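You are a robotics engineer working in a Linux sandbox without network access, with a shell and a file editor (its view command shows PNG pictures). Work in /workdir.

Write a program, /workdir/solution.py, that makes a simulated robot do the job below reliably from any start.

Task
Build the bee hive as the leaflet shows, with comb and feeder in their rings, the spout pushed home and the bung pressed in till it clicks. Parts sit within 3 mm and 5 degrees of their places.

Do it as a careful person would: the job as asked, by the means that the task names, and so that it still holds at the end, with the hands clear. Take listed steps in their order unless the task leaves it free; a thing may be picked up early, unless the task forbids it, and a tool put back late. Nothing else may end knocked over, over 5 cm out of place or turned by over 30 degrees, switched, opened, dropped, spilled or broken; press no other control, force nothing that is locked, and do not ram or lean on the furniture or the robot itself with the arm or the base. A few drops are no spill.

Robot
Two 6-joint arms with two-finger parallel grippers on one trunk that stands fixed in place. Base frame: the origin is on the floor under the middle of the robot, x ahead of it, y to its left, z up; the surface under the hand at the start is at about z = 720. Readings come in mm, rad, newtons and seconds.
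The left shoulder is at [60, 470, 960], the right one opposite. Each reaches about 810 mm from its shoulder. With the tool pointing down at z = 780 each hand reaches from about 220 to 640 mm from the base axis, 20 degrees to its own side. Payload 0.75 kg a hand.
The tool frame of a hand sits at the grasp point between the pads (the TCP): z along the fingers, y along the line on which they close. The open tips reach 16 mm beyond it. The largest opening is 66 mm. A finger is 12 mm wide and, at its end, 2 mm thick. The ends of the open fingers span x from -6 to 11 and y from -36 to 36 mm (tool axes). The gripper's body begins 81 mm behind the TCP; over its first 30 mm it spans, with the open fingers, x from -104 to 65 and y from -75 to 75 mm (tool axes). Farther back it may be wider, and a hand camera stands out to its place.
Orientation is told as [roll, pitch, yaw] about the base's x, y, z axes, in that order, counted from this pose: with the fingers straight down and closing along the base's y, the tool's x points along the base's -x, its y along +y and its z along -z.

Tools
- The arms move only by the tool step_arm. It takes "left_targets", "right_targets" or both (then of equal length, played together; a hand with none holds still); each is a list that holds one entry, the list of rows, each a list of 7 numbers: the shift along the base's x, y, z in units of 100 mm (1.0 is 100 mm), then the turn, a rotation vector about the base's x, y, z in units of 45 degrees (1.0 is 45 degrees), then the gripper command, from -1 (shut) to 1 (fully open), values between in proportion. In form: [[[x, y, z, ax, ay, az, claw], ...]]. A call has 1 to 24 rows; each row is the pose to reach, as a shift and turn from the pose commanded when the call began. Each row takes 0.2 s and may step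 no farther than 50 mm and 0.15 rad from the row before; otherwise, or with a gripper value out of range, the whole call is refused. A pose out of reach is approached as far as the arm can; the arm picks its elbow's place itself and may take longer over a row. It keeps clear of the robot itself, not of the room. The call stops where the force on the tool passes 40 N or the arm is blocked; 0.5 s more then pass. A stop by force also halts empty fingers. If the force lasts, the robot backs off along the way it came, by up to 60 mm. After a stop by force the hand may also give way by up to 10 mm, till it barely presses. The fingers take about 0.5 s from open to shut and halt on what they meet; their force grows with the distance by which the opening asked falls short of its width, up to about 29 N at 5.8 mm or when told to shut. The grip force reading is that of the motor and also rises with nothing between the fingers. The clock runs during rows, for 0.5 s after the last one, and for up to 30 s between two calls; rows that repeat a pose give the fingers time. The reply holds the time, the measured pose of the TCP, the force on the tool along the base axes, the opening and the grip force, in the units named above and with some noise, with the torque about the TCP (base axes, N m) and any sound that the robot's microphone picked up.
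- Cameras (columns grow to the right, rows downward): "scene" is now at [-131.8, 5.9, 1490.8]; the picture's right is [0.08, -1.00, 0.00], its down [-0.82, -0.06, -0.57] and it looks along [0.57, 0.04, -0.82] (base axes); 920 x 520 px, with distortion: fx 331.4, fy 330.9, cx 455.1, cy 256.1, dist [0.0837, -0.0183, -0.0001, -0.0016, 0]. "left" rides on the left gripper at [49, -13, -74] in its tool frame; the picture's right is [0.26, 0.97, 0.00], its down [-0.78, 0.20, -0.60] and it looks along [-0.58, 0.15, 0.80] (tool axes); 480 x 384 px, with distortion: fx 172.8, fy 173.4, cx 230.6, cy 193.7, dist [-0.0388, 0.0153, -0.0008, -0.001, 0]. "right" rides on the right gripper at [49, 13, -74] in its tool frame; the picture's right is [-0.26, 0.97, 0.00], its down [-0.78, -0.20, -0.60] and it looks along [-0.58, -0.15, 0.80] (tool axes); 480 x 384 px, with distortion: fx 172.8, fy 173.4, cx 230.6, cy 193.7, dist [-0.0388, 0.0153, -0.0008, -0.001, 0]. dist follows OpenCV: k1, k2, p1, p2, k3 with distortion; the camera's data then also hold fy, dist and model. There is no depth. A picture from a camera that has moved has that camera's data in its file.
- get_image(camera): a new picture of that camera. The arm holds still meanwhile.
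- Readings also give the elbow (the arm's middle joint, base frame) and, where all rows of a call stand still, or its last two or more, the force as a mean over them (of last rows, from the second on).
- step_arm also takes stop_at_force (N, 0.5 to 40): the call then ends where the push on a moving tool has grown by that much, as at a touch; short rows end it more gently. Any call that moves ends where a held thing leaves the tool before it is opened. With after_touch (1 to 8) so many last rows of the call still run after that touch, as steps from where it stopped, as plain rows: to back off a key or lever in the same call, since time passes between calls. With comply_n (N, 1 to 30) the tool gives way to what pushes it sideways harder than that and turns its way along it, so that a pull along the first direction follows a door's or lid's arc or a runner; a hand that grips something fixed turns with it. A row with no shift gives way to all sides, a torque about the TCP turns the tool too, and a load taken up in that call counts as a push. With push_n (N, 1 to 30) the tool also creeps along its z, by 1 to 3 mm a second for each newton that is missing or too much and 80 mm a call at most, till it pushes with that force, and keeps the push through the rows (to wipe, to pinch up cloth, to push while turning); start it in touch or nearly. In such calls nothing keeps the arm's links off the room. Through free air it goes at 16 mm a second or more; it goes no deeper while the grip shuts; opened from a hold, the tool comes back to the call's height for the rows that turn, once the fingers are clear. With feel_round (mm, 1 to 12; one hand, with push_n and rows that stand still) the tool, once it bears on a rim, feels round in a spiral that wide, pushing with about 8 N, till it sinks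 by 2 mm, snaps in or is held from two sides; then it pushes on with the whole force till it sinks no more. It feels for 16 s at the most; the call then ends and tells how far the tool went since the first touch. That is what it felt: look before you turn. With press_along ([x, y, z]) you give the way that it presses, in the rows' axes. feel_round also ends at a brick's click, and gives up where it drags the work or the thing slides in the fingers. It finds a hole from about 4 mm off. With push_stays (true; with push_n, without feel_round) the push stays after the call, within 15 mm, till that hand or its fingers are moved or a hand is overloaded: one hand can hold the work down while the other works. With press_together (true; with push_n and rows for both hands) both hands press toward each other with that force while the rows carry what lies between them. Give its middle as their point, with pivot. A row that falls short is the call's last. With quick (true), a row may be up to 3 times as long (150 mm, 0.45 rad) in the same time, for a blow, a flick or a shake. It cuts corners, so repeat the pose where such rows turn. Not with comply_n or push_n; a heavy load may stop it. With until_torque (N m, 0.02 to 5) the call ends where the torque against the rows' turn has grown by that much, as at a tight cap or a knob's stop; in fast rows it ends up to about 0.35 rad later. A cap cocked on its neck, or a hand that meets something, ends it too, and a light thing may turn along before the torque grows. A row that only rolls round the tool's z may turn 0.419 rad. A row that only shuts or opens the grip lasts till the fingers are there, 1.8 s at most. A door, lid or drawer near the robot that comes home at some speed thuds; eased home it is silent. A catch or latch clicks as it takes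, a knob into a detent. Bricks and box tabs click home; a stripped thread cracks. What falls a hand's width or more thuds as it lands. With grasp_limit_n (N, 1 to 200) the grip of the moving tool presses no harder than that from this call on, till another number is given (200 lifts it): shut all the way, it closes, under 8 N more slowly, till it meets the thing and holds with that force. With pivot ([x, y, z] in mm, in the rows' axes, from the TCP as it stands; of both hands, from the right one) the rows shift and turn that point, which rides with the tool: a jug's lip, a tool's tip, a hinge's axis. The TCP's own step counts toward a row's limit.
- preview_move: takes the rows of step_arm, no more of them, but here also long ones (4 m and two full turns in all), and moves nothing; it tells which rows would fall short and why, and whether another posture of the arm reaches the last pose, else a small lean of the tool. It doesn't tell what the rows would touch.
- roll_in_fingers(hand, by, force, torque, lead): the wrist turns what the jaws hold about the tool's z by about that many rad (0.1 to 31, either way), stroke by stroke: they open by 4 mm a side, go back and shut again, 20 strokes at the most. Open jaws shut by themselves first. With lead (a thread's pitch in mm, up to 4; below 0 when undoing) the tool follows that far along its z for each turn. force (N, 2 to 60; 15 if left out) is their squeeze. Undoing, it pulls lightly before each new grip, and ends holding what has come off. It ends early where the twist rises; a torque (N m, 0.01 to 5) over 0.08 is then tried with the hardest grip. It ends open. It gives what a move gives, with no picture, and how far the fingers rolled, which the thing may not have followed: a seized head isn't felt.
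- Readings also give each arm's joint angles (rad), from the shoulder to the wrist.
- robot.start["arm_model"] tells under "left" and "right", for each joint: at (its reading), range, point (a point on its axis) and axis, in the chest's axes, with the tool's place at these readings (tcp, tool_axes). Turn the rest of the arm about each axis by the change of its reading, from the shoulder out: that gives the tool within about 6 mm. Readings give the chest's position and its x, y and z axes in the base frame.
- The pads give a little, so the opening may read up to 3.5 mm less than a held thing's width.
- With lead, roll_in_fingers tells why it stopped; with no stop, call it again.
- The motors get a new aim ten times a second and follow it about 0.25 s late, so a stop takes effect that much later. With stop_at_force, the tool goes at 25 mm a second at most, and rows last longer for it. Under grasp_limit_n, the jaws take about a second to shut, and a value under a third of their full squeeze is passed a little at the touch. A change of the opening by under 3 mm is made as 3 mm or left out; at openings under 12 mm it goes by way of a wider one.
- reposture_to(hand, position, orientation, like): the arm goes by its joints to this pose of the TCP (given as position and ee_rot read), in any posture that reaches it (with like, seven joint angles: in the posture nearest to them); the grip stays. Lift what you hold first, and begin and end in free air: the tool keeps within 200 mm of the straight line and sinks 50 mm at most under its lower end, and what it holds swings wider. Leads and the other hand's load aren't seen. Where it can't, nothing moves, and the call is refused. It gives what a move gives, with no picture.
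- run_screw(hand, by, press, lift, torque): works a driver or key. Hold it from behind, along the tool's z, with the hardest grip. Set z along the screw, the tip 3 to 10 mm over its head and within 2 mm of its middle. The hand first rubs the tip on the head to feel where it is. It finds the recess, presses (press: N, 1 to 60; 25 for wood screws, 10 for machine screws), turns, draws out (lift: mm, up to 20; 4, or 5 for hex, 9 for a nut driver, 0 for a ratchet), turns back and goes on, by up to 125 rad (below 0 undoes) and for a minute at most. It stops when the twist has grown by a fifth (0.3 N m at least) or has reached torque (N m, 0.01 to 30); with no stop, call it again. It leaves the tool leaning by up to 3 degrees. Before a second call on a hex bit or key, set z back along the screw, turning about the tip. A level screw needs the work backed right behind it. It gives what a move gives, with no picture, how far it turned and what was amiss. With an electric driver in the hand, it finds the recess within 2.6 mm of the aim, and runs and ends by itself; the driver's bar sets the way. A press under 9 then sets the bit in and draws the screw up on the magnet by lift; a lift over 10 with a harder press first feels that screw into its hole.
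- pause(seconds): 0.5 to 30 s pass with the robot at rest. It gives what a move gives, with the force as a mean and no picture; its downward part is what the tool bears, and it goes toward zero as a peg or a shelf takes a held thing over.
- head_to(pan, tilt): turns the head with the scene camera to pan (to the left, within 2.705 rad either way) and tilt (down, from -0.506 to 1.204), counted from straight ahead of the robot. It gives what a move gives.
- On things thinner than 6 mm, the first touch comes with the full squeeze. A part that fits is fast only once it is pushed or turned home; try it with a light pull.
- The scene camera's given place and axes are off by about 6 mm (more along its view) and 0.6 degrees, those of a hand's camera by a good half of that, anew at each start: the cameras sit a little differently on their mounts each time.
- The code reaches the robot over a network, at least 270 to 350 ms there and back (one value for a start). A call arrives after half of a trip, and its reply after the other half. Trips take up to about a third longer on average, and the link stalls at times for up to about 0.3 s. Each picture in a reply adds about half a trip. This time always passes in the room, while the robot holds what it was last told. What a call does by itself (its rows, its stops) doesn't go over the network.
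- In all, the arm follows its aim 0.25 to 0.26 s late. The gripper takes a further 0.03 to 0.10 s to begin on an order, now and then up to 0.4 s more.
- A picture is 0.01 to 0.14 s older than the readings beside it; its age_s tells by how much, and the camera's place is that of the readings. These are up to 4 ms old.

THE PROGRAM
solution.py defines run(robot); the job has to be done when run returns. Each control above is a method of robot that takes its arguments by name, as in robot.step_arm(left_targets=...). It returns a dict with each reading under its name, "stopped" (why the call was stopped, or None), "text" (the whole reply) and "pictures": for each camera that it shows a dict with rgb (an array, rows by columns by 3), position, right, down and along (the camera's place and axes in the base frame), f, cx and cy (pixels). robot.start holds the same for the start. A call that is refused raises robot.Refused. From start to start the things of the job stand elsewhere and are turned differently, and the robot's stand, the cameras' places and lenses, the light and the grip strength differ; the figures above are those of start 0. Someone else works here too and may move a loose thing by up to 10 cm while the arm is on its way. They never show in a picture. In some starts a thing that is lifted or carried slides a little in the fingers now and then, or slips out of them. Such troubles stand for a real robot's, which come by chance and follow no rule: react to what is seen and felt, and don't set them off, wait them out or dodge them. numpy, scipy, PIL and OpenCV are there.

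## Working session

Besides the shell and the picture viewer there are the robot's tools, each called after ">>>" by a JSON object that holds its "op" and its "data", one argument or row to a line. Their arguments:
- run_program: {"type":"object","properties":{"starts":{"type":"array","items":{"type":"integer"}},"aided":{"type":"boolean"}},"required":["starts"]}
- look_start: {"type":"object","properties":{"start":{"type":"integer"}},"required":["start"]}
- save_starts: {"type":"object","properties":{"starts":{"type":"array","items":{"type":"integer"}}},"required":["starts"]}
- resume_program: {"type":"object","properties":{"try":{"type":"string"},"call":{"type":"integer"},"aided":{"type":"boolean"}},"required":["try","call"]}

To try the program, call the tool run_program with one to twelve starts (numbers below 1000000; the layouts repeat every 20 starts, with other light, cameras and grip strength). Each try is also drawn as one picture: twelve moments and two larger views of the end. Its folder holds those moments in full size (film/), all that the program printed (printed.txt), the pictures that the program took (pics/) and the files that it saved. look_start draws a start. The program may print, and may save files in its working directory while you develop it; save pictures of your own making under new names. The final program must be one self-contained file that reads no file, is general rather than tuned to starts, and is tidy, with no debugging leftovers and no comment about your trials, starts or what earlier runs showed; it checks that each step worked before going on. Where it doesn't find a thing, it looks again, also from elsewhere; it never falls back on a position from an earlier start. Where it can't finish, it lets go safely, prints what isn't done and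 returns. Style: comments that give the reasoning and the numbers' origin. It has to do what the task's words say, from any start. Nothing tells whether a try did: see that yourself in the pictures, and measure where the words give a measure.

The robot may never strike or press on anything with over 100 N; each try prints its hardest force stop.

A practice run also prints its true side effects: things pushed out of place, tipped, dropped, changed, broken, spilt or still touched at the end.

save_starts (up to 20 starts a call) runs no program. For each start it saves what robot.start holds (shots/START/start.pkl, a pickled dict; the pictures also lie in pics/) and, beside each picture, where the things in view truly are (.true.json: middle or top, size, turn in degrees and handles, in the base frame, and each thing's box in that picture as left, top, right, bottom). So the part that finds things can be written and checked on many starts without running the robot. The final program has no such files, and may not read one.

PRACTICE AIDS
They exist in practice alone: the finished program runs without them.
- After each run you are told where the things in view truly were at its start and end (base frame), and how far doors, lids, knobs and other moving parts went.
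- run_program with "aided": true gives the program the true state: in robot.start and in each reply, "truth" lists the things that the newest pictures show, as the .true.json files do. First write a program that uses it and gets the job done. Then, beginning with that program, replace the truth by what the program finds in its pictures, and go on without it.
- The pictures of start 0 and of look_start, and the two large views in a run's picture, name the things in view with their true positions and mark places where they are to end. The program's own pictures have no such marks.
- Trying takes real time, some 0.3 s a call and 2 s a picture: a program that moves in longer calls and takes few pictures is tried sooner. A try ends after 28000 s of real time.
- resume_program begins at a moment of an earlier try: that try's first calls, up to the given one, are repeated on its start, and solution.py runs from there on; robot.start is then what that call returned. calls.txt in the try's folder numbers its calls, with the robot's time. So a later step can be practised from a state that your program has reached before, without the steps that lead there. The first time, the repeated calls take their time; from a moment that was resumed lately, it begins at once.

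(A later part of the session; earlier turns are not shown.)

View /workdir/dev/v.png

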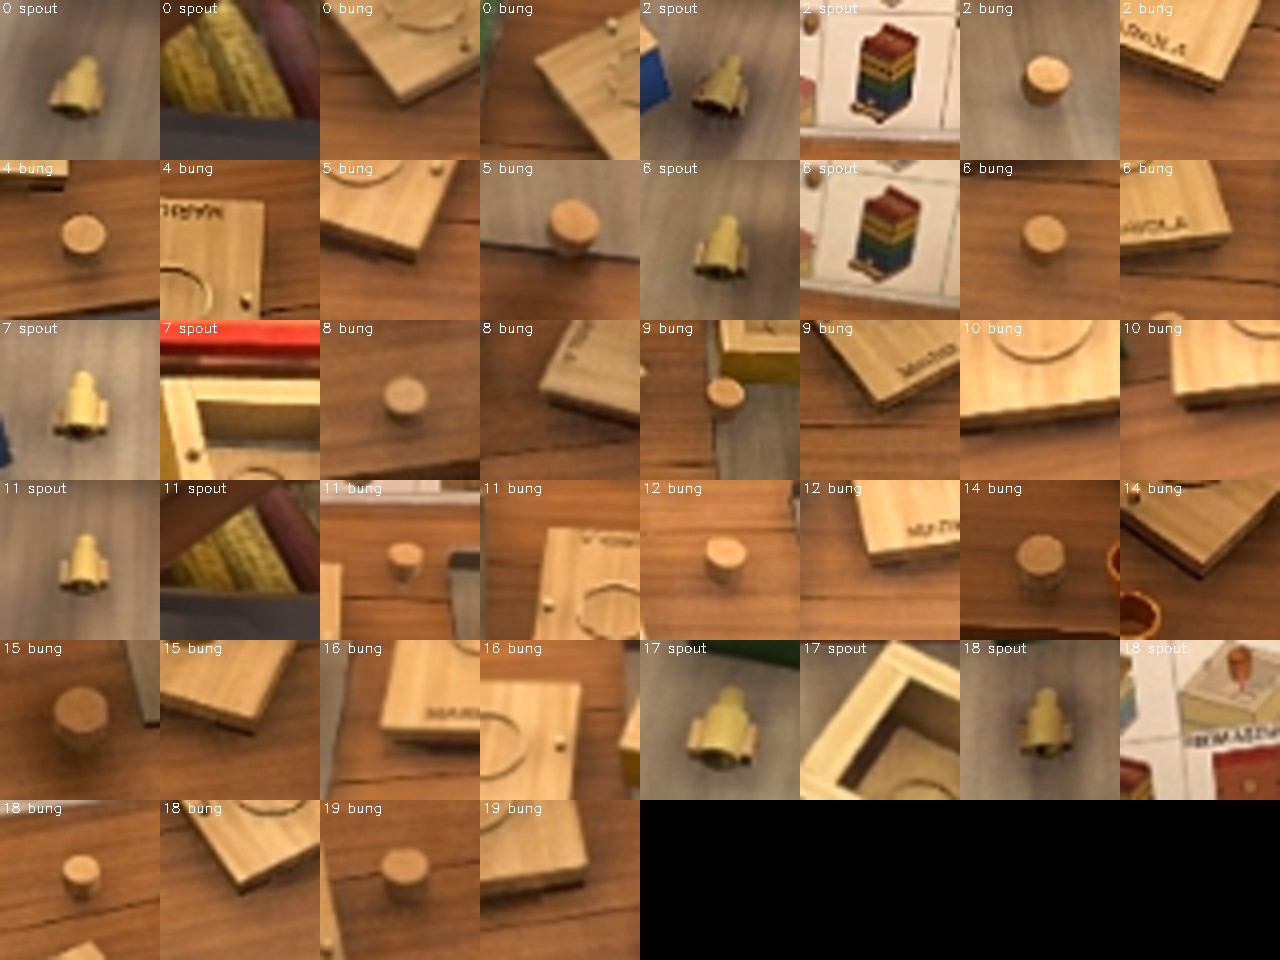

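```bash
cd /workdir/src; python3 - <<'E'
s=open('b_shapes.py').read()
s=s.replace("'cork': ((-113.5, 1.0, 4.3), (2, 0.15, 0.35)),","'cork': ((-113.2, 0.92, 4.65), (1.8, 0.14, 0.45)),")
s=s.replace("(13.8, BUNG_SHANK, 13.8, BUNG_H)],\n                        top_colour='wood'),","(13.8, BUNG_SHANK, 13.8, BUNG_H)]),")
s=s.replace("extra=(), top_colour=None, **more","extra=(), **more").replace("[(colour, np.vstack(sides)), (top_colour or colour, top)]","[(colour, np.vstack(sides + [top]))]")
s=s.replace('''        self.centre, self.radius = (low + high) / 2, (high - low).max() / 2
''','''        self.centre, self.half = (low + high) / 2, (high - low) / 2
        self.radius = self.half.max()
        self.round = all(solid[6] for solid in solids)
''')
open('b_shapes.py','w').write(s)
s=open('e_world.py').read()
s=s.replace('''        others = [other for other in self.parts()
                  if other != name and (other in BOARDS) == (name in BOARDS)]
        taken = [(apply(self.pose(other), SHAPES[other].centre), SHAPES[other].radius)
                 for other in others]
''','''        taken = [(inv(self.pose(other)), SHAPES[other]) for other in self.parts()
                 if other != name and (other in BOARDS) == (name in BOARDS)]
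        low, high = self.area()
''')
s=s.replace('''            free = all(norm(spot - centre) > 0.7 * (size + shape.radius) for centre, size in taken)
            return score * free, spot, yaw
''','''            gaps = [norm(np.maximum(np.abs(apply(into, spot) - other.centre) - other.half, 0))
                    for into, other in taken]
            free = min(gaps, default=np.inf) > 0.5 * shape.radius
            return score * (free and (low < spot[:2]).all() and (spot[:2] < high).all()), spot, yaw
''')
s=s.replace("for spot in grid(np.arange(250, 760, tile), np.arange(-720, 720, tile), [height + middle[2]]):","for spot in grid(*map(np.arange, low, high + tile / 2, (tile, tile)), [height + middle[2]]):")
s=s.replace('''    def ground(self, name, F):''','''    def area(self):
        """Corners of the table's area that holds the kit: the boards and a margin."""
        if not all(board in self.local for board in BOARDS):
            return np.array([270.0, -680]), np.array([720.0, 680])
        centres = np.array([self.pose(board)[:2, 3] for board in BOARDS])
        x = centres[:, 0].mean()
        return (np.array([x - 205, centres[:, 1].min() - 350]),
                np.array([x + 215, centres[:, 1].max() + 350]))

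    def ground(self, name, F):''')
s=s.replace('''        if met < GOOD_FIT or sight.edges(T)[1] < 0.2:
            return False
''','''        if met < GOOD_FIT or sight.edges(T)[1] < 0.2:
            return False
        if self.parent[name] is None and picture.camera in SIDES:
            T, information, pull = self.untwin(sight, name, T, information, pull)
''')
s=s.replace('''        # However sharp the edges, the models' sizes are good to some 0.15 mm only,
        # which makes the distance doubtful in proportion.
        depth = np.r_[T[:3, :3].T @ centre, 0 * Z] * 0.15 / shape.radius
        return self.update(measure, R + spread(0.1, 0.1) + np.outer(depth, depth), gate=35)
''','''        # However many edges there are, blur and shading shift them all by a part of
        # a pixel. That much doubt stays across the view, and in proportion along it.
        bias = (0.15 if picture.camera in SIDES else 0.4) * norm(centre) / picture.K[0, 0]
        depth = np.r_[T[:3, :3].T @ centre, 0 * Z] * bias / shape.radius
        R += spread(bias, bias / shape.radius / DEG) + np.outer(depth, depth)
        return self.update(measure, R, gate=35)

    def untwin(self, sight, name, T, information, pull):
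        """Turns a part round if its pegs or its entrance show better that way."""
        shape = SHAPES[name]
        twins = [shift(*shape.centre) @ turn(Z, angle) @ shift(*-shape.centre) for angle in shape.twins]
        score, twin = max(((sight.match(T @ twin, 0)[0], twin) for twin in twins),
                          key=first, default=(0, None))
        if score <= 1.03 * sight.match(T, 0)[0]:
            return T, information, pull
        A = np.eye(len(self.P))
        A[self.slot[name], self.slot[name]] = adjoint(inv(twin))
        self.local[name], self.P = self.local[name] @ twin, A @ self.P @ A.T
        return sight.fit(T @ twin, spread(3, 3), (2, 1.5))[:3]
''')
open('e_world.py','w').write(s)
E
cat > f_rig.py <<'E'
# ---------------------------------------------------------------- moving

# Friction leaves each joint behind its command by this much (rad), on the side it
# came from. Commands lead by as much, else small moves would not happen at all.
PLAY = np.array([5, 16, 10, 3, 4, 3]) * 1e-3
STIFFNESS = np.array([120, 190, 190, 90, 90, 60]) * 1e3     # N mm per rad of lag
ROOM = 15.0     # mm kept between a travelling hand and everything else
PARK = {side: shift(280, SHOULDER[side][1], 1080) @ DOWN for side in SIDES}


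def other_side(side):
    return SIDES[side == 'left']


def strain(q):
    """How awkward a posture is; inf near a joint's stop, the stretched arm or wrist."""
    if q is None or q[2] < 0.62 or q[4] < 0.25:
        return np.inf
    if (np.minimum(q - JOINT_RANGE[0], JOINT_RANGE[1] - q) < 0.12).any():
        return np.inf
    return (2 * max(0, 0.95 - q[2]) + max(0, 0.6 - q[4]) + max(0, q[4] - 1.8)
            + 0.15 * q[3] ** 2 + 0.04 * q[5] ** 2)


def raised(side, T, rise):
    """The pose lifted, and drawn in as far as keeps the wrist within 585 mm."""
    T = shift(0, 0, rise) @ T
    wrist = T[:3, 3] - T[:3, 2] * WRIST_TO_TCP - SHOULDER[side]
    excess = norm(wrist[:2]) - np.sqrt(max(585 ** 2 - wrist[2] ** 2, 0))
    return shift(*-unit(wrist[:2]) * np.clip(excess, 0, rise), 0) @ T


def distance_apart(A, B):
    """mm between two poses, a rad counting as the 300 mm of a row's limits."""
    x = twist(inv(A) @ B)
    return max(norm(x[:3]), 300 * norm(x[3:]))


def straight(side, A, B, step):
    """Postures along the straight line from A (left out) to B; None if one is out of reach."""
    n = int(np.ceil(distance_apart(A, B) / step + 1e-6))
    path = [inverse(side, between(A, B, k / n)) for k in range(1, n + 1)]
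    return None if any(q is None for q in path) else path


def sweep(side, qa, qb, step):
    """Postures from qa (left out) to qb, evenly in the joints, at most step apart."""
    poses = [forward(side, q) for q in np.linspace(qa, qb, 7)]
    longest = 6.2 * max(map(distance_apart, poses, poses[1:]))
    n = int(np.ceil(max(longest, 250 * np.abs(qb - qa).max()) / step + 1e-6))
    return list(np.linspace(qa, qb, n + 1)[1:])


class Rig:
    """The robot together with the estimate. Poses and postures here are true ones."""

    def __init__(self, robot):
        self.robot, self.world = robot, World()
        self.lead = {side: np.zeros(6) for side in SIDES}       # command minus reading
        self.asked = dict.fromkeys(SIDES, FULL_OPENING)
        self.mount = {}
        self.take(robot.start)
        for side in SIDES:
            told = Picture(side, robot.start['pictures'][side]).told
            self.mount[side] = inv(forward(side, self.world.q[side])) @ told
            self.world.put(f'{side} camera', side, self.mount[side], spread(3, 0.35))

    def take(self, reply):
        """Takes in a reply. Its tool poses are finer than its joint angles."""
        self.reply = reply
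        for side in SIDES:
            roll, pitch, yaw = reply[f'{side}_ee_rot']
            T = pose(rot(Z * yaw) @ rot(Y * pitch) @ rot(X * roll), reply[f'{side}_position'])
            q, coarse = inverse(side, T @ DOWN), np.delete(reply[f'{side}_joint angles'], 2)
            self.world.read(side, coarse if q is None or np.abs(q - coarse).max() > 0.03 else q)
            self.world.opening[side] = reply[f'{side}_opening']

    def picture(self, camera):
        picture = Picture(camera, self.robot.get_image(camera=camera)['pictures'][camera])
        picture.prepare()
        if camera in SIDES:     # the arm may have crept since its last reading
            q = inverse(camera, picture.told @ inv(self.mount[camera]))
            if q is not None and np.abs(q - self.world.q[camera]).max() < 0.05:
                self.world.read(camera, q)
        return picture

    def held(self, side):
        return next((name for name, parent in self.world.parent.items()
                     if parent == side and name in SHAPES), None)

    # -- clearance

    def obstacles(self, side, leave_out=(), more=()):
        """All that this hand and its load must keep off."""
        (_, right), (back, left) = self.world.area()
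        room = [box(-500, 1500, -1500, 1500, 0, TABLE_Z),
                box(-500, 190, -1500, 1500, 0, 840),                # the robot's platform
                box(back + 10, 1500, -1500, 1500, 0, 1000),         # the leaflet
                box(0, 1500, right - 50, -1500, 0, 1010),           # neighbours' things
                box(0, 1500, left + 50, 1500, 0, 1010)]
        room += [post(*shoulder[:2], 110, 0, 1010) for shoulder in SHOULDER.values()]
        groups = self.world.groups((side, self.held(side), *leave_out))
        return Solids(groups + [(np.eye(4), room)] + list(more))

    def clearance(self, side, path, obstacles, opening=None, load=None):
        """The least room along a path; load holds further points in the tool's frame."""
        points, extra = hand_points(self.world.opening[side] if opening is None else opening)
        least = np.inf
        for q in path:
            joints, _, T = links(side, q)
            forearm = np.linspace(joints[2], joints[3], 7)
            least = min(least, (obstacles.distance(apply(T, points)) - extra).min(),
                        obstacles.distance(forearm, 100).min() - 45)
            if load is not None:
                least = min(least, obstacles.distance(apply(T, load)).min())
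            if least < 0:
                break
        return least

    def load(self, side):
        name = self.held(side)
        return apply(self.world.local[name], SHAPES[name].skin) if name else None

    # -- commands

    def command(self, side, commands, hold=0, **options):
        """Plays commanded joint readings as rows. A stop ends it with a Setback."""
        last = self.world.q[side] + self.lead[side]
        rows = []
        for q in commands:
            rows += sweep(side, rows[-1] if rows else last, q, 44)
        rows += rows[-1:] * hold
        claw = 2 * self.asked[side] / FULL_OPENING - 1
        while rows:
            chunk, rows, A = rows[:24], rows[24:], forward(side, last)
            poses = [forward(side, q) for q in chunk]
            targets = [np.r_[(T[:3, 3] - A[:3, 3]) / 100,
                             rotvec(T[:3, :3] @ A[:3, :3].T) / (45 * DEG), claw].tolist() for T in poses]
            self.take(self.robot.step_arm(**{f'{side}_targets': [targets]}, **options))
            last = chunk[-1]
            self.lead[side] = last - self.world.q[side]
            short = distance_apart(poses[-1], forward(side, self.world.q[side])) > 60
            if self.reply['stopped'] or short:
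                self.lead[side] = np.zeros(6)
                raise Setback(f'the {side} arm stopped: {self.reply["stopped"] or "out of reach"}')

    def drive(self, side, path, free=True, hold=0, play=PLAY):
        """Follows postures, one a row, each joint's command leading by its play.

        Where the hand may be held back (not free), the lag that results is kept in mind.
        """
        q, lead = self.world.q[side], np.clip(self.lead[side], -PLAY, PLAY)
        commands = []
        for target in path - self.world.error(side):
            moves = np.abs(target - q) > 4e-4
            lead = np.where(moves, np.sign(target - q) * play, lead)
            if not commands:    # all joints take up their play first, to set off together
                commands.append(q + lead)
            q = np.where(moves, target, q)
            commands.append(q + lead)
        self.command(side, commands, hold)
        if free:
            self.lead[side] = lead

    def grip(self, side, opening, force=200):
        self.asked[side] = opening
        lead = self.lead[side]
        self.command(side, [self.world.q[side] + lead], hold=2, grasp_limit_n=force)
        self.lead[side] = lead

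    def slide(self, side, T, step=12, free=True):
        """Moves the tool straight to T, by step mm a row."""
        path = straight(side, self.world.pose(side), T, step)
        if path is None or np.abs(np.diff([self.world.joints(side)] + path, axis=0)).max() > 1:
            raise Setback(f'the {side} arm cannot go straight there')
        self.drive(side, path, free, hold=1)

    def lift(self, side, rise):
        self.slide(side, raised(side, self.world.pose(side), rise))

    def settle(self, side, T, point, tolerance=(0.4, 0.4, 1.5), axes=np.eye(3)):
        """Brings a point that rides on the tool to where it is with the tool at T.

        The tolerances hold along the given axes. Every move of the three big joints
        ends about a millimetre at random, so as few of them as possible take part,
        and the wrist does the rest at the price of a slight tilt.
        """
        scale = np.r_[tolerance, [0.6 * DEG] * 3]
        turned = np.kron(np.eye(2), axes.T) / scale[:, None]
        aim = apply(T @ inv(self.world.pose(side)), point)
        on_tool = apply(inv(T), aim)
        for _ in range(6):
            now, q = self.world.pose(side), self.world.joints(side)
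            error = turned @ np.r_[aim - apply(now, on_tool), rotvec(T[:3, :3] @ now[:3, :3].T)]
            if np.abs(error).max() < 1:
                return True
            J = turned @ jacobian(side, q, apply(now, on_tool))
            options = []
            for big in itertools.product((False, True), repeat=3):
                used = np.array(big + (True,) * 3)
                step = np.zeros(6)
                step[used] = np.linalg.lstsq(J[:, used], error, rcond=None)[0]
                options.append((norm(error - J @ step) ** 2 + 1.0 * sum(big), step))
            self.drive(side, [q + min(options, key=first)[1]], hold=1, play=0.85 * PLAY)
        return False

    def travel(self, side, goal, opening=None):
        """Goes to a posture by the lowest way that keeps clear: up, across and down."""
        if opening is not None:
            self.asked[side] = opening
        start, load, obstacles = self.world.joints(side), self.load(side), self.obstacles(side)
        span = max(self.asked[side], self.world.opening[side])
        A, B = forward(side, start), forward(side, goal)
        step = 30 if self.held(side) else 42
        ends = [self.clearance(side, [q], obstacles, span, load) for q in (start, goal)]
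        park = inverse(side, PARK[side])
        for vias, level in itertools.product(([], [park]), (0, 30, 60, 100, 150, 210, 280)):
            rises = [max(0, min(A[2, 3], B[2, 3]) + level - T[2, 3]) for T in (A, B)]
            up, down = (straight(side, T, raised(side, T, rise), step) if rise else []
                        for T, rise in zip((A, B), rises))
            if up is None or down is None:
                continue
            up, down = [start] + up, down[::-1] + [goal]
            if max(np.abs(np.diff(leg, axis=0)).max(initial=0) for leg in (up, down)) > 0.6:
                continue
            stops = [up[-1], *vias, down[0]]
            across = [q for a, b in zip(stops, stops[1:]) for q in sweep(side, a, b, step)]
            if (self.clearance(side, across, obstacles, span, load) >= min(ROOM, max(ends) - 2, level + min(ends) - 2)
                    and all(self.clearance(side, leg, obstacles, span, load) >= min(ROOM, end - 2)
                            for leg, end in zip((up, down), ends))):
                return self.drive(side, up[1:] + across + down[1:], hold=1)
        raise Setback(f'no clear way for the {side} arm')

    def park(self, side):
        if distance_apart(self.world.pose(side), PARK[side]) > 60:
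            self.travel(side, inverse(side, PARK[side]))

    def viewpoint(self, side, target, distances, azimuths, elevations, cost, more=(), room=25):
        """A free posture whose camera has the target in sight, clear of the fingers.

        The azimuths are those of the camera as seen from the target. cost(q, azimuth)
        adds the caller's wishes; more holds groups that will stand in the way.
        """
        mount = self.world.local[f'{side} camera']
        look = mount[:3, :3] @ unit(np.array([0, -0.4, 1]))     # the picture's upper half
        options = []
        for (i, distance), azimuth, (k, elevation) in itertools.product(
                enumerate(distances), azimuths, enumerate(elevations)):
            out = (turn(Z, azimuth) @ turn(Y, -elevation))[:3, 0]
            eye = target + distance * out
            for roll in range(0, 360, 20):
                R = rot(out * roll * DEG) @ aligning(look, -out)
                q = inverse(side, pose(R, eye - R @ mount[:3, 3]))
                if strain(q) < np.inf:
                    options.append((strain(q) + cost(q, azimuth) + 0.4 * (i + k), q, eye))
        obstacles, between_us = self.obstacles(side, more=more), self.obstacles(side)
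        for _, q, eye in sorted(options, key=first):
            if (not between_us.hide((target + 0.35 * (eye - target))[None], eye)[0]
                    and self.clearance(side, [q], obstacles, FULL_OPENING) >= room):
                return q
        return None


E
```

```text
(no output)
```

```bash
cd /workdir/src; cat > g_job.py <<'E'
# ---------------------------------------------------------------- the job

def seat_at(z):
    return shift(0, 0, FLOOR_H + z)


# Where each part belongs, in the floor's frame and in the leaflet's order. The
# frames are 60, 45, 40 and 40 high, and a honey frame's bottom is 5 thick.
SEATS = {
    'comb': seat_at(0),
    'blue frame': seat_at(0),
    'spout': seat_at(HOLE_Z) @ shift(0, SPOUT_SHANK - HALF, 0) @ turn(X, 90),
    'green frame': seat_at(60),
    'first yellow frame': seat_at(105),
    'second yellow frame': seat_at(145),
    'feeder': seat_at(150),
    'lid': seat_at(185),
    'bung': seat_at(185 + LID_H - BUNG_SHANK),
}
# How far over its seat a part first meets the ring, the pegs or the hole.
GUIDE = dict.fromkeys(SEATS, PEG_H) | {'comb': 4, 'feeder': 4, 'bung': BUNG_SHANK}
LEANS = range(-50, 51, 10)
FOUND = 0.2     # the least search score that is worth a closer look


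def grasp(point, azimuth, lean):
    """The tool's pose with the spot 8 mm behind the fingertips at this point.

    It leans about the line on which the fingers close, so the pads stay upright.
    """
    return shift(*point) @ turn(Z, azimuth) @ turn(Y, lean) @ DOWN @ shift(-FINGER_X, 0, -8)


def grasps(name):
    """The ways to hold a part, in its own frame, and its width between the pads."""
    if name == 'lid':       # by a batten, the tips 2.5 mm over the plate
        return [grasp((0, y, LID_H + 10.5), azimuth, lean)
                for y in (-49.3, 49.3) for azimuth in (0, 180) for lean in LEANS], 16.5
    if name == 'floor':     # by a peg, only to drag it
        return [grasp((x, 0, FLOOR_H + 10), azimuth, lean) for x in (-PEG_X, PEG_X)
                for azimuth in range(0, 360, 20) for lean in LEANS[1:-1]], 2 * PEG_R
    if name == 'spout':     # from behind by its rear half, leaving the shank free
        return [inv(SHAPES[name].rest) @ grasp((-15, 0, 13), azimuth, sign * lean)
                for azimuth, sign in ((0, -1), (180, 1)) for lean in (35, 45, 55)], 22
    if SHAPES[name].round:
        z, width = {'comb': (14, 48), 'feeder': (19, 33), 'bung': (23, 27.6)}[name]
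        return [grasp((0, 0, z), azimuth, lean) for azimuth in range(0, 360, 20) for lean in LEANS], width
    z = SHAPES[name].edges[:, 2].max() - PEG_H - 18     # by a wall; a peg fits between the pads
    return [turn(Z, wall) @ grasp((0, -PEG_X, z), azimuth, lean)
            for wall in (0, 90, 180, 270) for azimuth in (0, 180) for lean in LEANS], HALF - INNER


def alike(name, T):
    """The poses in which a part is as well placed as in T."""
    if name in ('blue frame', 'spout', 'floor'):
        return [T]
    return [T @ turn(Z, angle) for angle in range(0, 360, 20 if SHAPES[name].round else 180)]


def miss(name, T, goal):
    """By how many mm and degrees a part in the pose T misses the goal."""
    errors = []
    for target in [goal] if SHAPES[name].round else alike(name, goal):
        D = inv(target) @ T
        angle = np.arccos(min(D[2, 2], 1)) if SHAPES[name].round else norm(rotvec(D[:3, :3]))
        errors.append((angle / DEG, D[:3, 3]))
    degrees, offset = min(errors, key=first)
    return offset, degrees


class Job(Rig):

    def __init__(self, robot):
        super().__init__(robot)
        self.built = []
        self.views = 0

    # -- finding the parts

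    def loose(self):
        return [name for name in SHAPES if name not in BOARDS and self.world.parent.get(name) is None]

    def lay_out(self, name, F):
        self.world.put(name, None, F @ SHAPES[name].rest, spread((12, 12, 5), (4, 4, 6)))

    def overview(self):
        """Parks the arms and brings the layout up to date from the scene camera."""
        world = self.world
        for side in SIDES:
            self.park(side)
        picture = self.picture('scene')
        if 'scene camera' not in world.local:
            world.put('scene camera', None, picture.told, spread(6, 0.6))
        new = []
        for name in SHAPES:
            if world.parent.get(name) or (name == 'floor' and self.built):
                continue
            score = 0
            if name in world.local:
                sight, T = world.sight(picture, name), world.relative('scene camera', name)[0]
                score = sight.match(T, 2)[0]
                if score > 1.3 * FOUND or sight.edges(T)[1] < 0.6:
                    continue
            found = world.search(picture, name)
            if found and found[0][0] > max(FOUND, 1.5 * score):
                self.lay_out(name, found[0][1])
                new.append(name)
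        for name in new:
            world.stand(name)
            world.track(picture, name)

    def spot(self, picture, name):
        """Finds a loose part in a hand's picture, also if it has been moved."""
        world = self.world
        if world.track(picture, name):
            return True
        for score, F in world.search(picture, name, world.pose(name)[:3, 3], 130)[:3]:
            before = copy.deepcopy(world.__dict__)
            self.lay_out(name, F)
            if score > FOUND and world.stand(name) and world.track(picture, name):
                return True
            world.__dict__ = before
        return False

    def inspect(self, name, side):
        """Looks at a loose part from near by; at a frame from its front or back."""
        world, shape = self.world, SHAPES[name]
        for _ in range(3):
            T = world.pose(name)
            yaw = heading(T[:3, 0])
            azimuths = range(0, 360, 30)
            if name == 'blue frame':
                azimuths = [yaw + a + b for a in (-90, 90) for b in (-35, 0, 35)]
            # Rolling the wrist from view to view sets its errors apart from the camera's.
            self.views += 1
            roll, twirl = (0, 1.3, -1.3)[self.views % 3], (0.5, -0.5)[self.views % 2]
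            q = self.viewpoint(side, apply(T, shape.centre), np.array([130, 165, 210]) + shape.radius,
                               azimuths, (55, 45) if name == 'blue frame' else (60, 75, 45),
                               lambda q, _: 0.4 * abs(q[5] - roll) + 0.5 * abs(q[3] - twirl),
                               room=25 + 3 * np.sqrt(world.doubt(None, side)[:3, :3].trace() / 3))
            if q is None:
                break
            self.travel(side, q, FULL_OPENING)
            if not self.spot(self.picture(side), name):
                break
            D = inv(T) @ world.pose(name)
            if name != 'blue frame' or (abs(D[0, 0]) > 0.8 and norm(D[:3, 3]) < 30):
                return
        raise Setback(f'the {name} is not where it seemed to be')

    def nearer_side(self, name):
        middle = np.mean(self.world.area(), 0)[1]
        return 'left' if self.world.pose(name)[1, 3] > middle else 'right'

    def survey(self):
        """Finds all parts. Seeing each from near by also calibrates the arms."""
        self.take(self.robot.head_to(pan=0.0, tilt=0.8))
        self.overview()
        for side in SIDES:
            for name in self.loose():
                if name == 'floor' or self.nearer_side(name) == side:
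                    self.inspect(name, side)
            self.park(side)

    # -- taking hold

    def plan(self, name, goals, rise, sides=SIDES):
        """The hand and grasp that serve best both where the part is and at one of the goals."""
        here, (choices, width) = self.world.pose(name), grasps(name)
        options = []
        for side, (index, G) in itertools.product(sides, enumerate(choices)):
            T = here @ G
            take = [inverse(side, A) for A in (T, T @ shift(0, 0, -25), T @ shift(0, 0, -55))]
            cost = max(map(strain, take)) + 1.5 * (1 + T[2, 2])
            for goal in goals if cost < np.inf else ():
                give = [inverse(side, shift(0, 0, z) @ goal @ G) for z in (0, rise)]
                options.append((cost + max(map(strain, give)), side, index, take, give, goal))
        obstacles = {side: self.obstacles(side, [name]) for side in sides}
        itself = Solids([(here, SHAPES[name].solids)])
        good, room_here = [], {}
        for cost, side, index, take, give, goal in sorted(options, key=first):
            if cost == np.inf or (good and cost > min(good, key=first)[0]):
                break
            if (side, index) not in room_here:
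                room_here[side, index] = min(
                    self.clearance(side, take, obstacles[side], min(width + 20, FULL_OPENING)),
                    self.clearance(side, take[:1], itself, width + 20) + 4)
            room = room_here[side, index]
            if room > 3:
                room = min(room, self.clearance(side, give, obstacles[side], width + 12))
            if room > 3:
                good.append((cost + 0.1 * max(0, 9 - room), side, choices[index], goal))
        if not good:
            raise Setback(f'no way to grasp the {name}')
        return min(good, key=first)[1:]

    def close_on(self, side, name, G, width, force=200):
        """Goes to the grasp G, looking at the part last thing, and shuts the fingers."""
        world, back = self.world, shift(0, 0, -55)
        self.travel(side, inverse(side, world.pose(name) @ G @ back), min(width + 20, FULL_OPENING))
        planned = world.pose(name)
        world.loosen(name, spread((1, 1, 0), (0, 0, 0.5)) if name != 'spout' else spread(0.5, 1))
        if not self.spot(self.picture(side), name):
            raise Setback(f'the {name} is not where it was')
        T = world.pose(name) @ G
        if distance_apart(T, planned @ G) > 25:
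            raise Setback(f'the {name} has been moved')
        self.slide(side, T @ shift(0, 0, -24))
        self.settle(side, T @ shift(0, 0, -24), world.pose(side)[:3, 3], (1.5, 1.5, 3))
        self.slide(side, T, 8)
        self.settle(side, T, world.pose(side)[:3, 3], (1, 1, 1))
        self.grip(side, 0, force)
        if not width - 6 < world.opening[side] < width + 3:
            world.loosen(name, spread(5, 3))
            raise Setback(f'the fingers missed the {name}')

    def pick(self, side, name, G):
        self.close_on(side, name, G, grasps(name)[1])
        self.world.attach(name, side, spread(2, 2))
        self.lift(side, 25)

    def let_go(self, side, name, parent, rise=35):
        self.grip(side, min(grasps(name)[1] + 12, FULL_OPENING))
        self.world.attach(name, parent, spread(2, 2))
        self.lift(side, rise)

    def tool_for(self, side, name, goal):
        """The tool's pose that puts the held part at the goal."""
        world = self.world
        T = world.pose(name)
        if SHAPES[name].round:      # turn it about its own axis no more than the goal asks
            spin = heading((inv(goal) @ T)[:3, 0])
            goal = goal @ turn(Z, spin if abs(spin) < 15 else 0)
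        return goal @ inv(world.local[name])

    # -- the floor

    def site(self):
        """Where the floor is to lie: between the boards, near the table's front edge.

        There both arms reach the top of the hive. The entrance faces the left
        shoulder, so that this arm pushes the spout straight away from itself.
        """
        centre = np.mean([self.world.pose(board)[:3, 3] for board in BOARDS], 0) - 80 * X
        return shift(*centre[:2], TABLE_Z) @ turn(Z, heading(SHOULDER['left'] - centre) + 90)

    def free_spots(self, name, keep_off):
        """Footprints on level ground, away from the other parts and these points."""
        world, site = self.world, self.site()[:3, 3]
        others = Solids(world.groups((name, *BOARDS, *SIDES)))
        low, high = world.area()
        spots = []
        for point in grid(*map(np.arange, low + (70, 150), high - (110, 150), (15, 15)), [0]):
            heights = {world.ground(name, shift(*point + 12 * np.array([x, y, 0])))
                       for x in (-1, 1) for y in (-1, 1)}
            if len(heights) > 1 or None in heights:
                continue
            point[2] = heights.pop()
            room = min(others.distance(point[None] + 20 * Z, 200)[0], norm(keep_off - point).min() - 115)
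            if room > SHAPES[name].radius + 8:
                spots.append((norm(point - site) - 4 * min(room, 70), shift(*point)))
        return [F for _, F in sorted(spots, key=first)]

    def set_down(self, side, name, goal):
        world = self.world
        self.travel(side, inverse(side, shift(0, 0, 25) @ self.tool_for(side, name, goal)))
        world.track(self.picture(side), name)
        T = self.tool_for(side, name, goal)
        self.slide(side, shift(0, 0, 8) @ T)
        self.slide(side, shift(0, 0, -1) @ T, 4)
        self.let_go(side, name, None)
        world.stand(name)

    def clear_site(self):
        """Sets the small parts aside that lie in the floor's way or next to the site."""
        site = self.site()
        way = np.linspace(apply(self.world.pose('floor'), SHAPES['floor'].centre), site[:3, 3], 8)
        keep_off = np.vstack([way, apply(site, -45 * Y)])
        for name in ('feeder', 'bung', 'comb'):
            if norm(keep_off - self.world.pose(name)[:3, 3]).min() < 112 + SHAPES[name].radius:
                goals = [T for F in self.free_spots(name, keep_off)[:30:6] for T in alike(name, F)[::2]]
                side, G, goal = self.plan(name, goals, 25)
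                self.park(other_side(side))
                self.pick(side, name, G)
                self.set_down(side, name, goal)

    def plan_drag(self, goal):
        """The hand, grasp and course that bring the floor nearest to the goal."""
        world, shape = self.world, SHAPES['floor']
        here, middle = world.pose('floor'), shift(*shape.centre)
        A, B = here @ middle, goal @ middle
        way, angle = B[:3, 3] - A[:3, 3], wrap(heading(B[:3, 0]) - heading(A[:3, 0]))
        solids = Solids(world.groups(('floor', *SIDES)))
        skin = np.vstack([box_edges(solid, 12)[:, :3] for solid in shape.solids[2:]])
        choices, width = grasps('floor')
        turns = [angle * share for share in (1, 0.75, 0.5, 0.3, 0.15, 0)]
        turns += [-np.sign(angle) * step for step in (90, 60, 30)] if abs(angle) > 120 else []
        courses = []
        for share, degrees in itertools.product((1, 0.5, 0), turns):
            left = (1 - share) * norm(way) + min(abs(wrap(angle - degrees)), 170) * 0.9
            course = [shift(*share * way * min(1, 1.5 * s)) @ A @ turn(Z, degrees * s) @ inv(middle)
                      for s in np.linspace(0, 1, 13)]
            rooms = [solids.distance(apply(T, skin)).min() for T in course]
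            if (share or degrees) and min(rooms) > min(5, rooms[0] - 0.5):
                courses.append((left, course))
        for _, course in sorted(courses, key=first):
            options = []
            for side, G in itertools.product(SIDES, choices):
                if strain(inverse(side, here @ G @ shift(0, 0, -55))) < np.inf:
                    path = [inverse(side, T @ G) for T in course[::2]]
                    cost = max(map(strain, path))
                    if cost < 2 and np.abs(np.diff(path, axis=0)).max() < 0.9:
                        options.append((cost + 2 * (1 + G[2, 2]), side, G, path))
            for _, side, G, path in sorted(options, key=first)[:40]:
                if self.clearance(side, path, self.obstacles(side, ['floor']), width + 22) > 10:
                    return side, G, course
        raise Setback('no way to move the floor')

    def lay_floor(self):
        """Drags the floor to the site by a peg, in as many grasps as the turn takes."""
        world, goal = self.world, self.site()
        for _ in range(8):
            offset, degrees = miss('floor', world.pose('floor'), goal)
            if norm(offset) < 15 and degrees < 8:
                return
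            side, G, course = self.plan_drag(goal)
            self.park(other_side(side))
            self.close_on(side, 'floor', G, 2 * PEG_R)
            world.attach('floor', side, spread(2, 2))
            poses = [T @ G for T in course]
            self.drive(side, [q for A, B in zip(poses, poses[1:]) for q in straight(side, A, B, 25)], hold=1)
            self.grip(side, 30)
            world.attach('floor', None, spread(6, (3, 3, 8)))
            world.stand('floor')
            self.slide(side, world.pose(side) @ shift(0, 0, -60))
            if not self.spot(self.picture(side), 'floor'):
                raise Setback('the floor is not where it was dragged to')
        raise Setback('the floor does not get to its place')

    # -- stacking

    def see_hive(self, picture):
        """Fits the hive's parts that show well; tells whether any did."""
        world, seen = self.world, False
        for name in [name for name in ['floor'] + self.built if not SHAPES[name].round][::-1][:3]:
            T = world.relative(f'{picture.camera} camera', name)[0]
            if world.sight(picture, name).edges(T)[1] > 0.25:
                seen |= world.track(picture, name)
        return seen

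    def see(self, side, name):
        picture = self.picture(side)
        return self.see_hive(picture), self.world.track(picture, name)

    def watch(self, side, name, goal, tools, elevations=(30, 40, 20)):
        """Puts this hand's camera where it sees the part go in, clear of the other's poses."""
        worker, width = other_side(side), grasps(name)[1]
        more = [group for T in tools for group in arm_solids(worker, inverse(worker, T), width + 12)]
        more += [(shift(0, 0, z) @ goal, SHAPES[name].solids) for z in (0, 45)]
        target = apply(goal, SHAPES[name].centre)
        hand, skin = Solids(more[:3]), apply(goal, SHAPES[name].skin[::3])
        mount = self.world.local[f'{side} camera']

        def cost(q, _):
            return 2 * hand.hide(skin, (forward(side, q) @ mount)[:3, 3]).mean()

        q = self.viewpoint(side, target, (190, 220, 260), range(0, 360, 20), elevations, cost, more)
        if q is None:
            raise Setback(f'no view of the place for the {name}')
        self.travel(side, q, FULL_OPENING)

    def stack(self, name):
        """Takes a part and lowers it into its ring, onto its pegs or into its hole."""
        world = self.world
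        hover = GUIDE[name] + 4
        above = {'blue frame': 45, 'feeder': 55}.get(name, hover + 15)
        side, G, goal = self.plan(name, alike(name, world.pose('floor') @ SEATS[name]), above)
        seat, watcher = inv(world.pose('floor')) @ goal, other_side(side)

        def tool(rise):
            return shift(0, 0, rise) @ self.tool_for(side, name, world.pose('floor') @ seat)

        self.pick(side, name, G)
        self.watch(watcher, name, goal, [shift(0, 0, z) @ goal @ G for z in (hover, 0, above)],
                   (50, 60, 40) if name == 'feeder' else (30, 40, 20))
        self.travel(side, inverse(side, shift(0, 0, above) @ goal @ G))
        world.loosen(name, spread(2, 2))
        world.loosen('floor', spread((1, 1, 0), (0, 0, 0.5)))
        self.see(side, name)
        self.see(watcher, name)
        for _ in range(3):
            self.slide(side, tool(hover), 8)
            self.settle(side, tool(hover), world.pose(name)[:3, 3])
            self.see(watcher, name)
            self.settle(side, tool(hover), world.pose(name)[:3, 3])
            for rise in (GUIDE[name] / 2, -1):
                self.slide(side, tool(rise), 3, free=False)
                offset, degrees = miss(name, world.pose(name), world.pose('floor') @ seat)
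                if offset[2] > rise + 3.5:
                    break
            world.loosen(name, spread(1.5, 1.5))
            world.loosen('floor', spread((1, 1, 0), (0, 0, 0.5)))
            self.see(watcher, name)
            offset, degrees = miss(name, world.pose(name), world.pose('floor') @ seat)
            if offset[2] < GUIDE[name] - 2.5 and norm(offset[:2]) < 3:
                break
            self.slide(side, tool(hover + 5))
        else:
            raise Setback(f'the {name} does not go into its place')
        self.let_go(side, name, 'floor', above + 5)
        world.loosen('floor', spread((1, 1, 0), (0, 0, 0.5)))
        self.see(side, name)
        self.see(watcher, name)
        self.confirm(name)

    def confirm(self, name):
        offset, degrees = miss(name, self.world.local[name], SEATS[name])
        if name != 'bung' and (norm(offset) > 2.5 or degrees > 3):
            self.world.attach(name, None, spread(1, 1))
            raise Setback(f'the {name} is {norm(offset):.1f} mm and {degrees:.0f} degrees off')
        self.built.append(name)

    def steps(self):
        return [self.survey, self.clear_site, self.lay_floor] + [
            functools.partial(self.stack, name) for name in SEATS if name != 'spout']


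def run(robot):
    job = Job(robot)
    for step in job.steps():
        step()
        job.overview()
E
sed -i 's/^import functools/import copy\nimport functools/' a_geom.py
cd ../dev; cat > wrap.py <<'E'


# ======== development wrapper
import pickle, time, traceback, base64, zlib
np.set_printoptions(precision=2, suppress=True, linewidth=200)
LOG = []; NOTE = []; CALLS = [CALL0]
def note(*a):
    NOTE.append('[%d] ' % CALLS[0] + ' '.join(('%.2f' % x) if isinstance(x, float) else str(x) for x in a))
class Tap:
    def __init__(s, r): s.r = r; s.start = r.start; s.Refused = r.Refused
    def __getattr__(s, k):
        f = getattr(s.r, k)
        def g(**kw):
            rep = f(**kw); CALLS[0] += 1
            LOG.append(dict(kind='call', n=CALLS[0], f=k, kw=kw, rep={a: b for a, b in rep.items() if a != 'pictures'}))
            if k == 'get_image': LOG[-1]['pic'] = {a: b for a, b in rep['pictures'][kw['camera']].items() if a != 'rgb'}
            for l in rep['text'].split('\n'):
                if any(w in l.lower() for w in ('sound', 'click', 'thud', 'heard', 'microph')): note('SOUND', l[:200])
            if rep.get('stopped'): note('STOPPED', rep['stopped'])
            return rep
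        return g
def _spy(cls, name, after):
    f = getattr(cls, name)
    def g(self, *a, **k):
        r = f(self, *a, **k); after(self, r, *a, **k); return r
    setattr(cls, name, g)
_last = {}
_spy(Sight, 'fit', lambda s, r, *a: _last.update(met=r[3], T=r[0], share=s.edges(r[0])[1]))
_upd = World.update
def upd(self, measure, R, gate=np.inf):
    r, H = measure(); _last['chi'] = float(r @ np.linalg.solve(H @ self.P @ H.T + R, r)); _last['r'] = r
    return _upd(self, measure, R, gate)
World.update = upd
_trk = World.track
def trk(self, pic, name):
    _last.clear(); LOG.append(dict(kind='track', n=CALLS[0], name=name, cam=pic.camera, world=pickle.dumps(self.__dict__)))
    ok = _trk(self, pic, name); r = _last.get('r', np.zeros(6)); LOG[-1].update(ok=ok, T=_last.get('T'))
    note('  track', pic.camera, name, 'ok' if ok else 'FAIL', 'met %.2f share %.2f chi %.0f' % (_last['met'], _last['share'], _last.get('chi', -1)), 'r', np.round(r[:3], 1), np.round(r[3:] / DEG, 1))
    return ok
World.track = trk
_spy(World, 'search', lambda s, r, pic, name, *a: note('  search', pic.camera, name, [(round(float(x), 2), F[:2, 3].round().tolist()) for x, F in r[:2]]))
_spy(Rig, 'settle', lambda s, r, side, T, *a, **k: note('  settle', side, r, (s.world.pose(side)[:3, 3] - T[:3, 3]).round(1)))
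_spy(Rig, 'grip', lambda s, r, side, *a, **k: note('grip', side, a, s.world.opening[side], s.reply[side + '_gripper_force']))
_spy(Job, 'plan', lambda s, r, name, *a, **k: note('plan', name, r[0], 'G', r[1][:3, 3].round(), 'z', r[1][:3, 2], 'goal', r[2][:3, 3].round()))
_spy(Job, 'plan_drag', lambda s, r, *a: note('drag', r[0], 'z', r[1][:3, 2], 'to', r[2][-1][:3, 3].round(), heading(r[2][0][:3, 0]), heading(r[2][-1][:3, 0])))
_miss = miss
def miss(name, T, goal):
    r = _miss(name, T, goal); note('  miss', name, r[0].round(1), float(r[1])); return r
_cmd = Rig.command
def cmd(self, side, commands, *a, **k):
    e = dict(kind='cmd', n=CALLS[0], side=side, q0=self.world.q[side].copy(), lead=self.lead[side].copy(), commands=np.array(commands), held=self.held(side))
    try: return _cmd(self, side, commands, *a, **k)
    finally: e['q1'] = self.world.q[side].copy(); LOG.append(e)
Rig.command = cmd
_sb = Setback.__init__
def sb(self, *a): note('SETBACK', *a); Exception.__init__(self, *a)
Setback.__init__ = sb
_steps = Job.steps
def steps(self):
    out = []
    for i, f in enumerate(_steps(self)):
        def g(f=f, i=i):
            if i > LAST: raise KeyboardInterrupt
            LOG.append(dict(kind='state', n=CALLS[0], step=i, state=pickle.dumps({k: (v.__dict__ if k == 'world' else v) for k, v in self.__dict__.items() if k not in ('robot', 'reply')})))
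            note('=== step', i, getattr(f, '__name__', None) or f.args, 't=%.0f cpu=%.0f' % (self.reply['t'], time.process_time())); return f()
        if i >= FIRST: out.append(g)
    return out
Job.steps = steps
if STATE:
    def init(self, robot):
        d = pickle.loads(zlib.decompress(base64.b64decode(STATE))); w = World(); w.__dict__ = d.pop('world'); self.__dict__.update(d); self.world = w; self.robot = robot; self.reply = robot.start
    Job.__init__ = init
_run = run
def run(robot):
    t0 = time.time()
    try: _run(Tap(robot))
    except KeyboardInterrupt: pass
    except Exception: note(traceback.format_exc()[-1500:])
    open('notes.txt', 'w').write('\n'.join(NOTE) + '\n'); pickle.dump(LOG, open('log.pkl', 'wb'))
    print('real %.0f s, cpu %.0f s, calls %d' % (time.time() - t0, time.process_time(), CALLS[0]), '|', NOTE[-1][-300:])
E
cat > mk.py <<'E'
"""mk.py [last step] [run first-step]: builds solution.py with the dev wrapper"""
import sys,glob,pickle,base64,zlib
src=''.join(open(f).read() for f in sorted(glob.glob('/workdir/src/[a-z]_*.py')))
last=int(sys.argv[1]) if len(sys.argv)>1 else 99; first=0; state=''; call=0
if len(sys.argv)>2:
    first=int(sys.argv[3]); d=glob.glob(f'/workdir/runs/{sys.argv[2]}*')[0]
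    e=[e for e in pickle.load(open(d+'/log.pkl','rb')) if e['kind']=='state' and e['step']==first][0]
    state=base64.b64encode(zlib.compress(e['state'])).decode(); call=e['n']; print('resume',d.split('/')[-1],'call',call)
open('/workdir/solution.py','w').write(src+f'\nLAST={last}; FIRST={first}; CALL0={call}; STATE={state!r}\n'+open('/workdir/dev/wrap.py').read())
E
python3 mk.py 2; python3 -c "
import sys; sys.path.insert(0,'..'); import solution"
```

```text
(no output)
```

>>> {"op": "run_program", "data": {
  "starts": [7]
}}

```text
start 7: the program ran to its end; ended at 9 s after 4 calls; force stops 0; side effects: none; picture: runs/009_start7/film.png
truly, at the start (base frame, mm): hive floor middle [507.0, -41.0, 738.0], turned 29.0 degrees; wax comb middle [603.0, 289.0, 744.0], turned 19.0 degrees; blue brood frame middle [395.0, 275.0, 763.0], turned -60.0 degrees; entrance spout middle [414.0, 150.0, 739.0], turned -87.0 degrees; green riser frame middle [576.0, 154.0, 756.0], turned -87.0 degrees; yellow honey frame middle [570.0, -235.0, 753.0], turned -90.0 degrees; yellow honey frame middle [412.0, -395.0, 753.0], turned -90.0 degrees; orange feeder middle [345.0, -194.0, 742.0], turned 92.0 degrees; hive lid middle [570.0, -395.0, 744.0], turned -90.0 degrees; cork bung middle [310.0, -392.0, 734.0], turned -150.0 degrees; honey board middle [495.0, -315.0, 735.0], turned -90.0 degrees; brood board middle [497.0, 230.0, 735.0], turned -87.0 degrees
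truly, at the end (base frame, mm): hive floor middle [507.0, -41.0, 738.0], turned 29.0 degrees; wax comb middle [603.0, 289.0, 744.0], turned 19.0 degrees; blue brood frame middle [395.0, 275.0, 763.0], turned -60.0 degrees; entrance spout middle [414.0, 150.0, 739.0], turned -87.0 degrees; green riser frame middle [576.0, 154.0, 756.0], turned -87.0 degrees; yellow honey frame middle [570.0, -235.0, 753.0], turned -90.0 degrees; yellow honey frame middle [412.0, -395.0, 753.0], turned -90.0 degrees; orange feeder middle [345.0, -194.0, 742.0], turned 92.0 degrees; hive lid middle [570.0, -395.0, 744.0], turned -90.0 degrees; cork bung middle [310.0, -392.0, 734.0], turned -150.0 degrees; corn mill crank middle [510.0, -729.0, 905.0], turned to -0.0 degrees (shut 0.0, open 360.0)
truly, parts that move: corn mill crank turns from 0 (shut) to 360 (open) degrees: -0 at the start, -0 to -0 on the way, -0 at the end
real 16 s, cpu 10 s, calls 4 |                          ~^^
  File "solution.py", line 1325, in survey
    self.inspect(name, side)
    ~~~~~~~~~~~~^^^^^^^^^^^^
  File "solution.py", line 1312, in inspect
    raise Setback(f'the {name} is not where it seemed to be')
<run_path>.Setback: the blue frame is not where it seemed to be
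```

```bash
cd /workdir; cut -c1-170 runs/009_start7/notes.txt | head -40; wc -l solution.py src/*; cat runs/009_start7/calls.txt | cut -c1-200
```

```text
[0] === step 0 survey t=0 cpu=0
[4]   search scene lid [(0.73, [587.0, -404.0]), (0.73, [587.0, -403.0])]
[4]   search scene blue frame [(0.69, [403.0, 278.0]), (0.69, [403.0, 277.0])]
[4]   search scene green frame [(0.67, [588.0, 156.0]), (0.67, [588.0, 154.0])]
[4]   search scene first yellow frame [(0.62, [587.0, -240.0]), (0.62, [584.0, -242.0])]
[4]   search scene second yellow frame [(0.6, [424.0, -404.0]), (0.59, [422.0, -404.0])]
[4]   search scene floor [(0.64, [508.0, -30.0]), (0.64, [508.0, -29.0])]
[4]   search scene first board [(0.58, [502.0, -324.0]), (0.58, [502.0, -325.0])]
[4]   search scene second board [(0.56, [499.0, 229.0]), (0.56, [501.0, 230.0])]
[4]   search scene comb [(0.43, [619.0, 291.0]), (0.42, [616.0, 292.0])]
[4]   search scene feeder [(0.56, [355.0, -199.0]), (0.55, [356.0, -198.0])]
[4]   search scene spout [(0.36, [424.0, 149.0]), (0.35, [422.0, 149.0])]
[4]   search scene bung [(0.41, [315.0, -397.0]), (0.26, [301.0, 330.0])]
[4]   track scene lid ok met 0.64 share 1.00 chi 1 r [ 7.3 15.2 11.3] [ 0.1  0.6 -0.1]
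[4]   track scene blue frame ok met 0.75 share 1.00 chi 0 r [ 1.8 -4.8  5.6] [ 0.2 -0.5 -1.6]
[4]   track scene green frame ok met 0.69 share 1.00 chi 0 r [-1.5  8.   7. ] [-0.2  0.2  0.5]
[4]   track scene first yellow frame ok met 0.64 share 1.00 chi 1 r [ 3.9 13.6  8.2] [ 0.2  0.6 -0.4]
[4]   track scene second yellow frame ok met 0.57 share 1.00 chi 1 r [9.2 8.5 8.5] [ 0.1  0.  -0.2]
[4]   track scene floor ok met 0.62 share 1.00 chi 1 r [-1.4  1.4  5.6] [-0.5 -0.3 -0.5]
[4]   track scene first board ok met 0.37 share 0.77 chi 1 r [-1.3  8.1 -6.2] [ 0.5 -0.1  0.2]
[4]   track scene second board ok met 0.60 share 0.81 chi 3 r [-1.1  4.3 -0.7] [-0.9  0.2  0.5]
[4]   track scene comb ok met 0.48 share 1.00 chi 0 r [-3.3  0.2 -2. ] [ 0.4 -0.   0.7]
[4]   track scene feeder ok met 0.45 share 1.00 chi 4 r [ 39.4 -11.  -61.6] [ 6.   0.2 -0.3]
[4]   track scene spout ok met 0.41 share 1.00 chi 1 r [-39.2   4.6 -26.6] [ 0.3 -0.8  0.2]
[4]   track scene bung ok met 0.38 share 1.00 chi 1 r [ 22.6 -16.7 -30.8] [-0.2 -3.5  0.2]
[4] SETBACK the blue frame is not where it seemed to be
[4] Traceback (most recent call last):
  File "solution.py", line 1673, in run
    try: _run(Tap(robot))
         ~~~~^^^^^^^^^^^^
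  File "solution.py", line 1594, in run
    step()
    ~~~~^^
  File "solution.py", line 1662, in g
    note('=== step', i, getattr(f, '__name__', None) or f.args, 't=%.0f cpu=%.0f' % (self.reply['t'], time.process_time())); return f()
                                                                                                                                    ~^^
  File "solution.py", line 1325, in survey
    self.inspect(name, side)
    ~~~~~~~~~~~~^^^^^^^^^^^^
  File "solution.py", line 1312, in inspect
  1677 solution.py
   156 src/a_geom.py
   220 src/b_shapes.py
   173 src/c_vision.py
    90 src/d_arm.py
   261 src/e_world.py
   263 src/f_rig.py
   432 src/g_job.py
  3272 total
1 1.3 s head_to
2 5.2 s step_arm
3 8.4 s step_arm
4 8.7 s get_image
```

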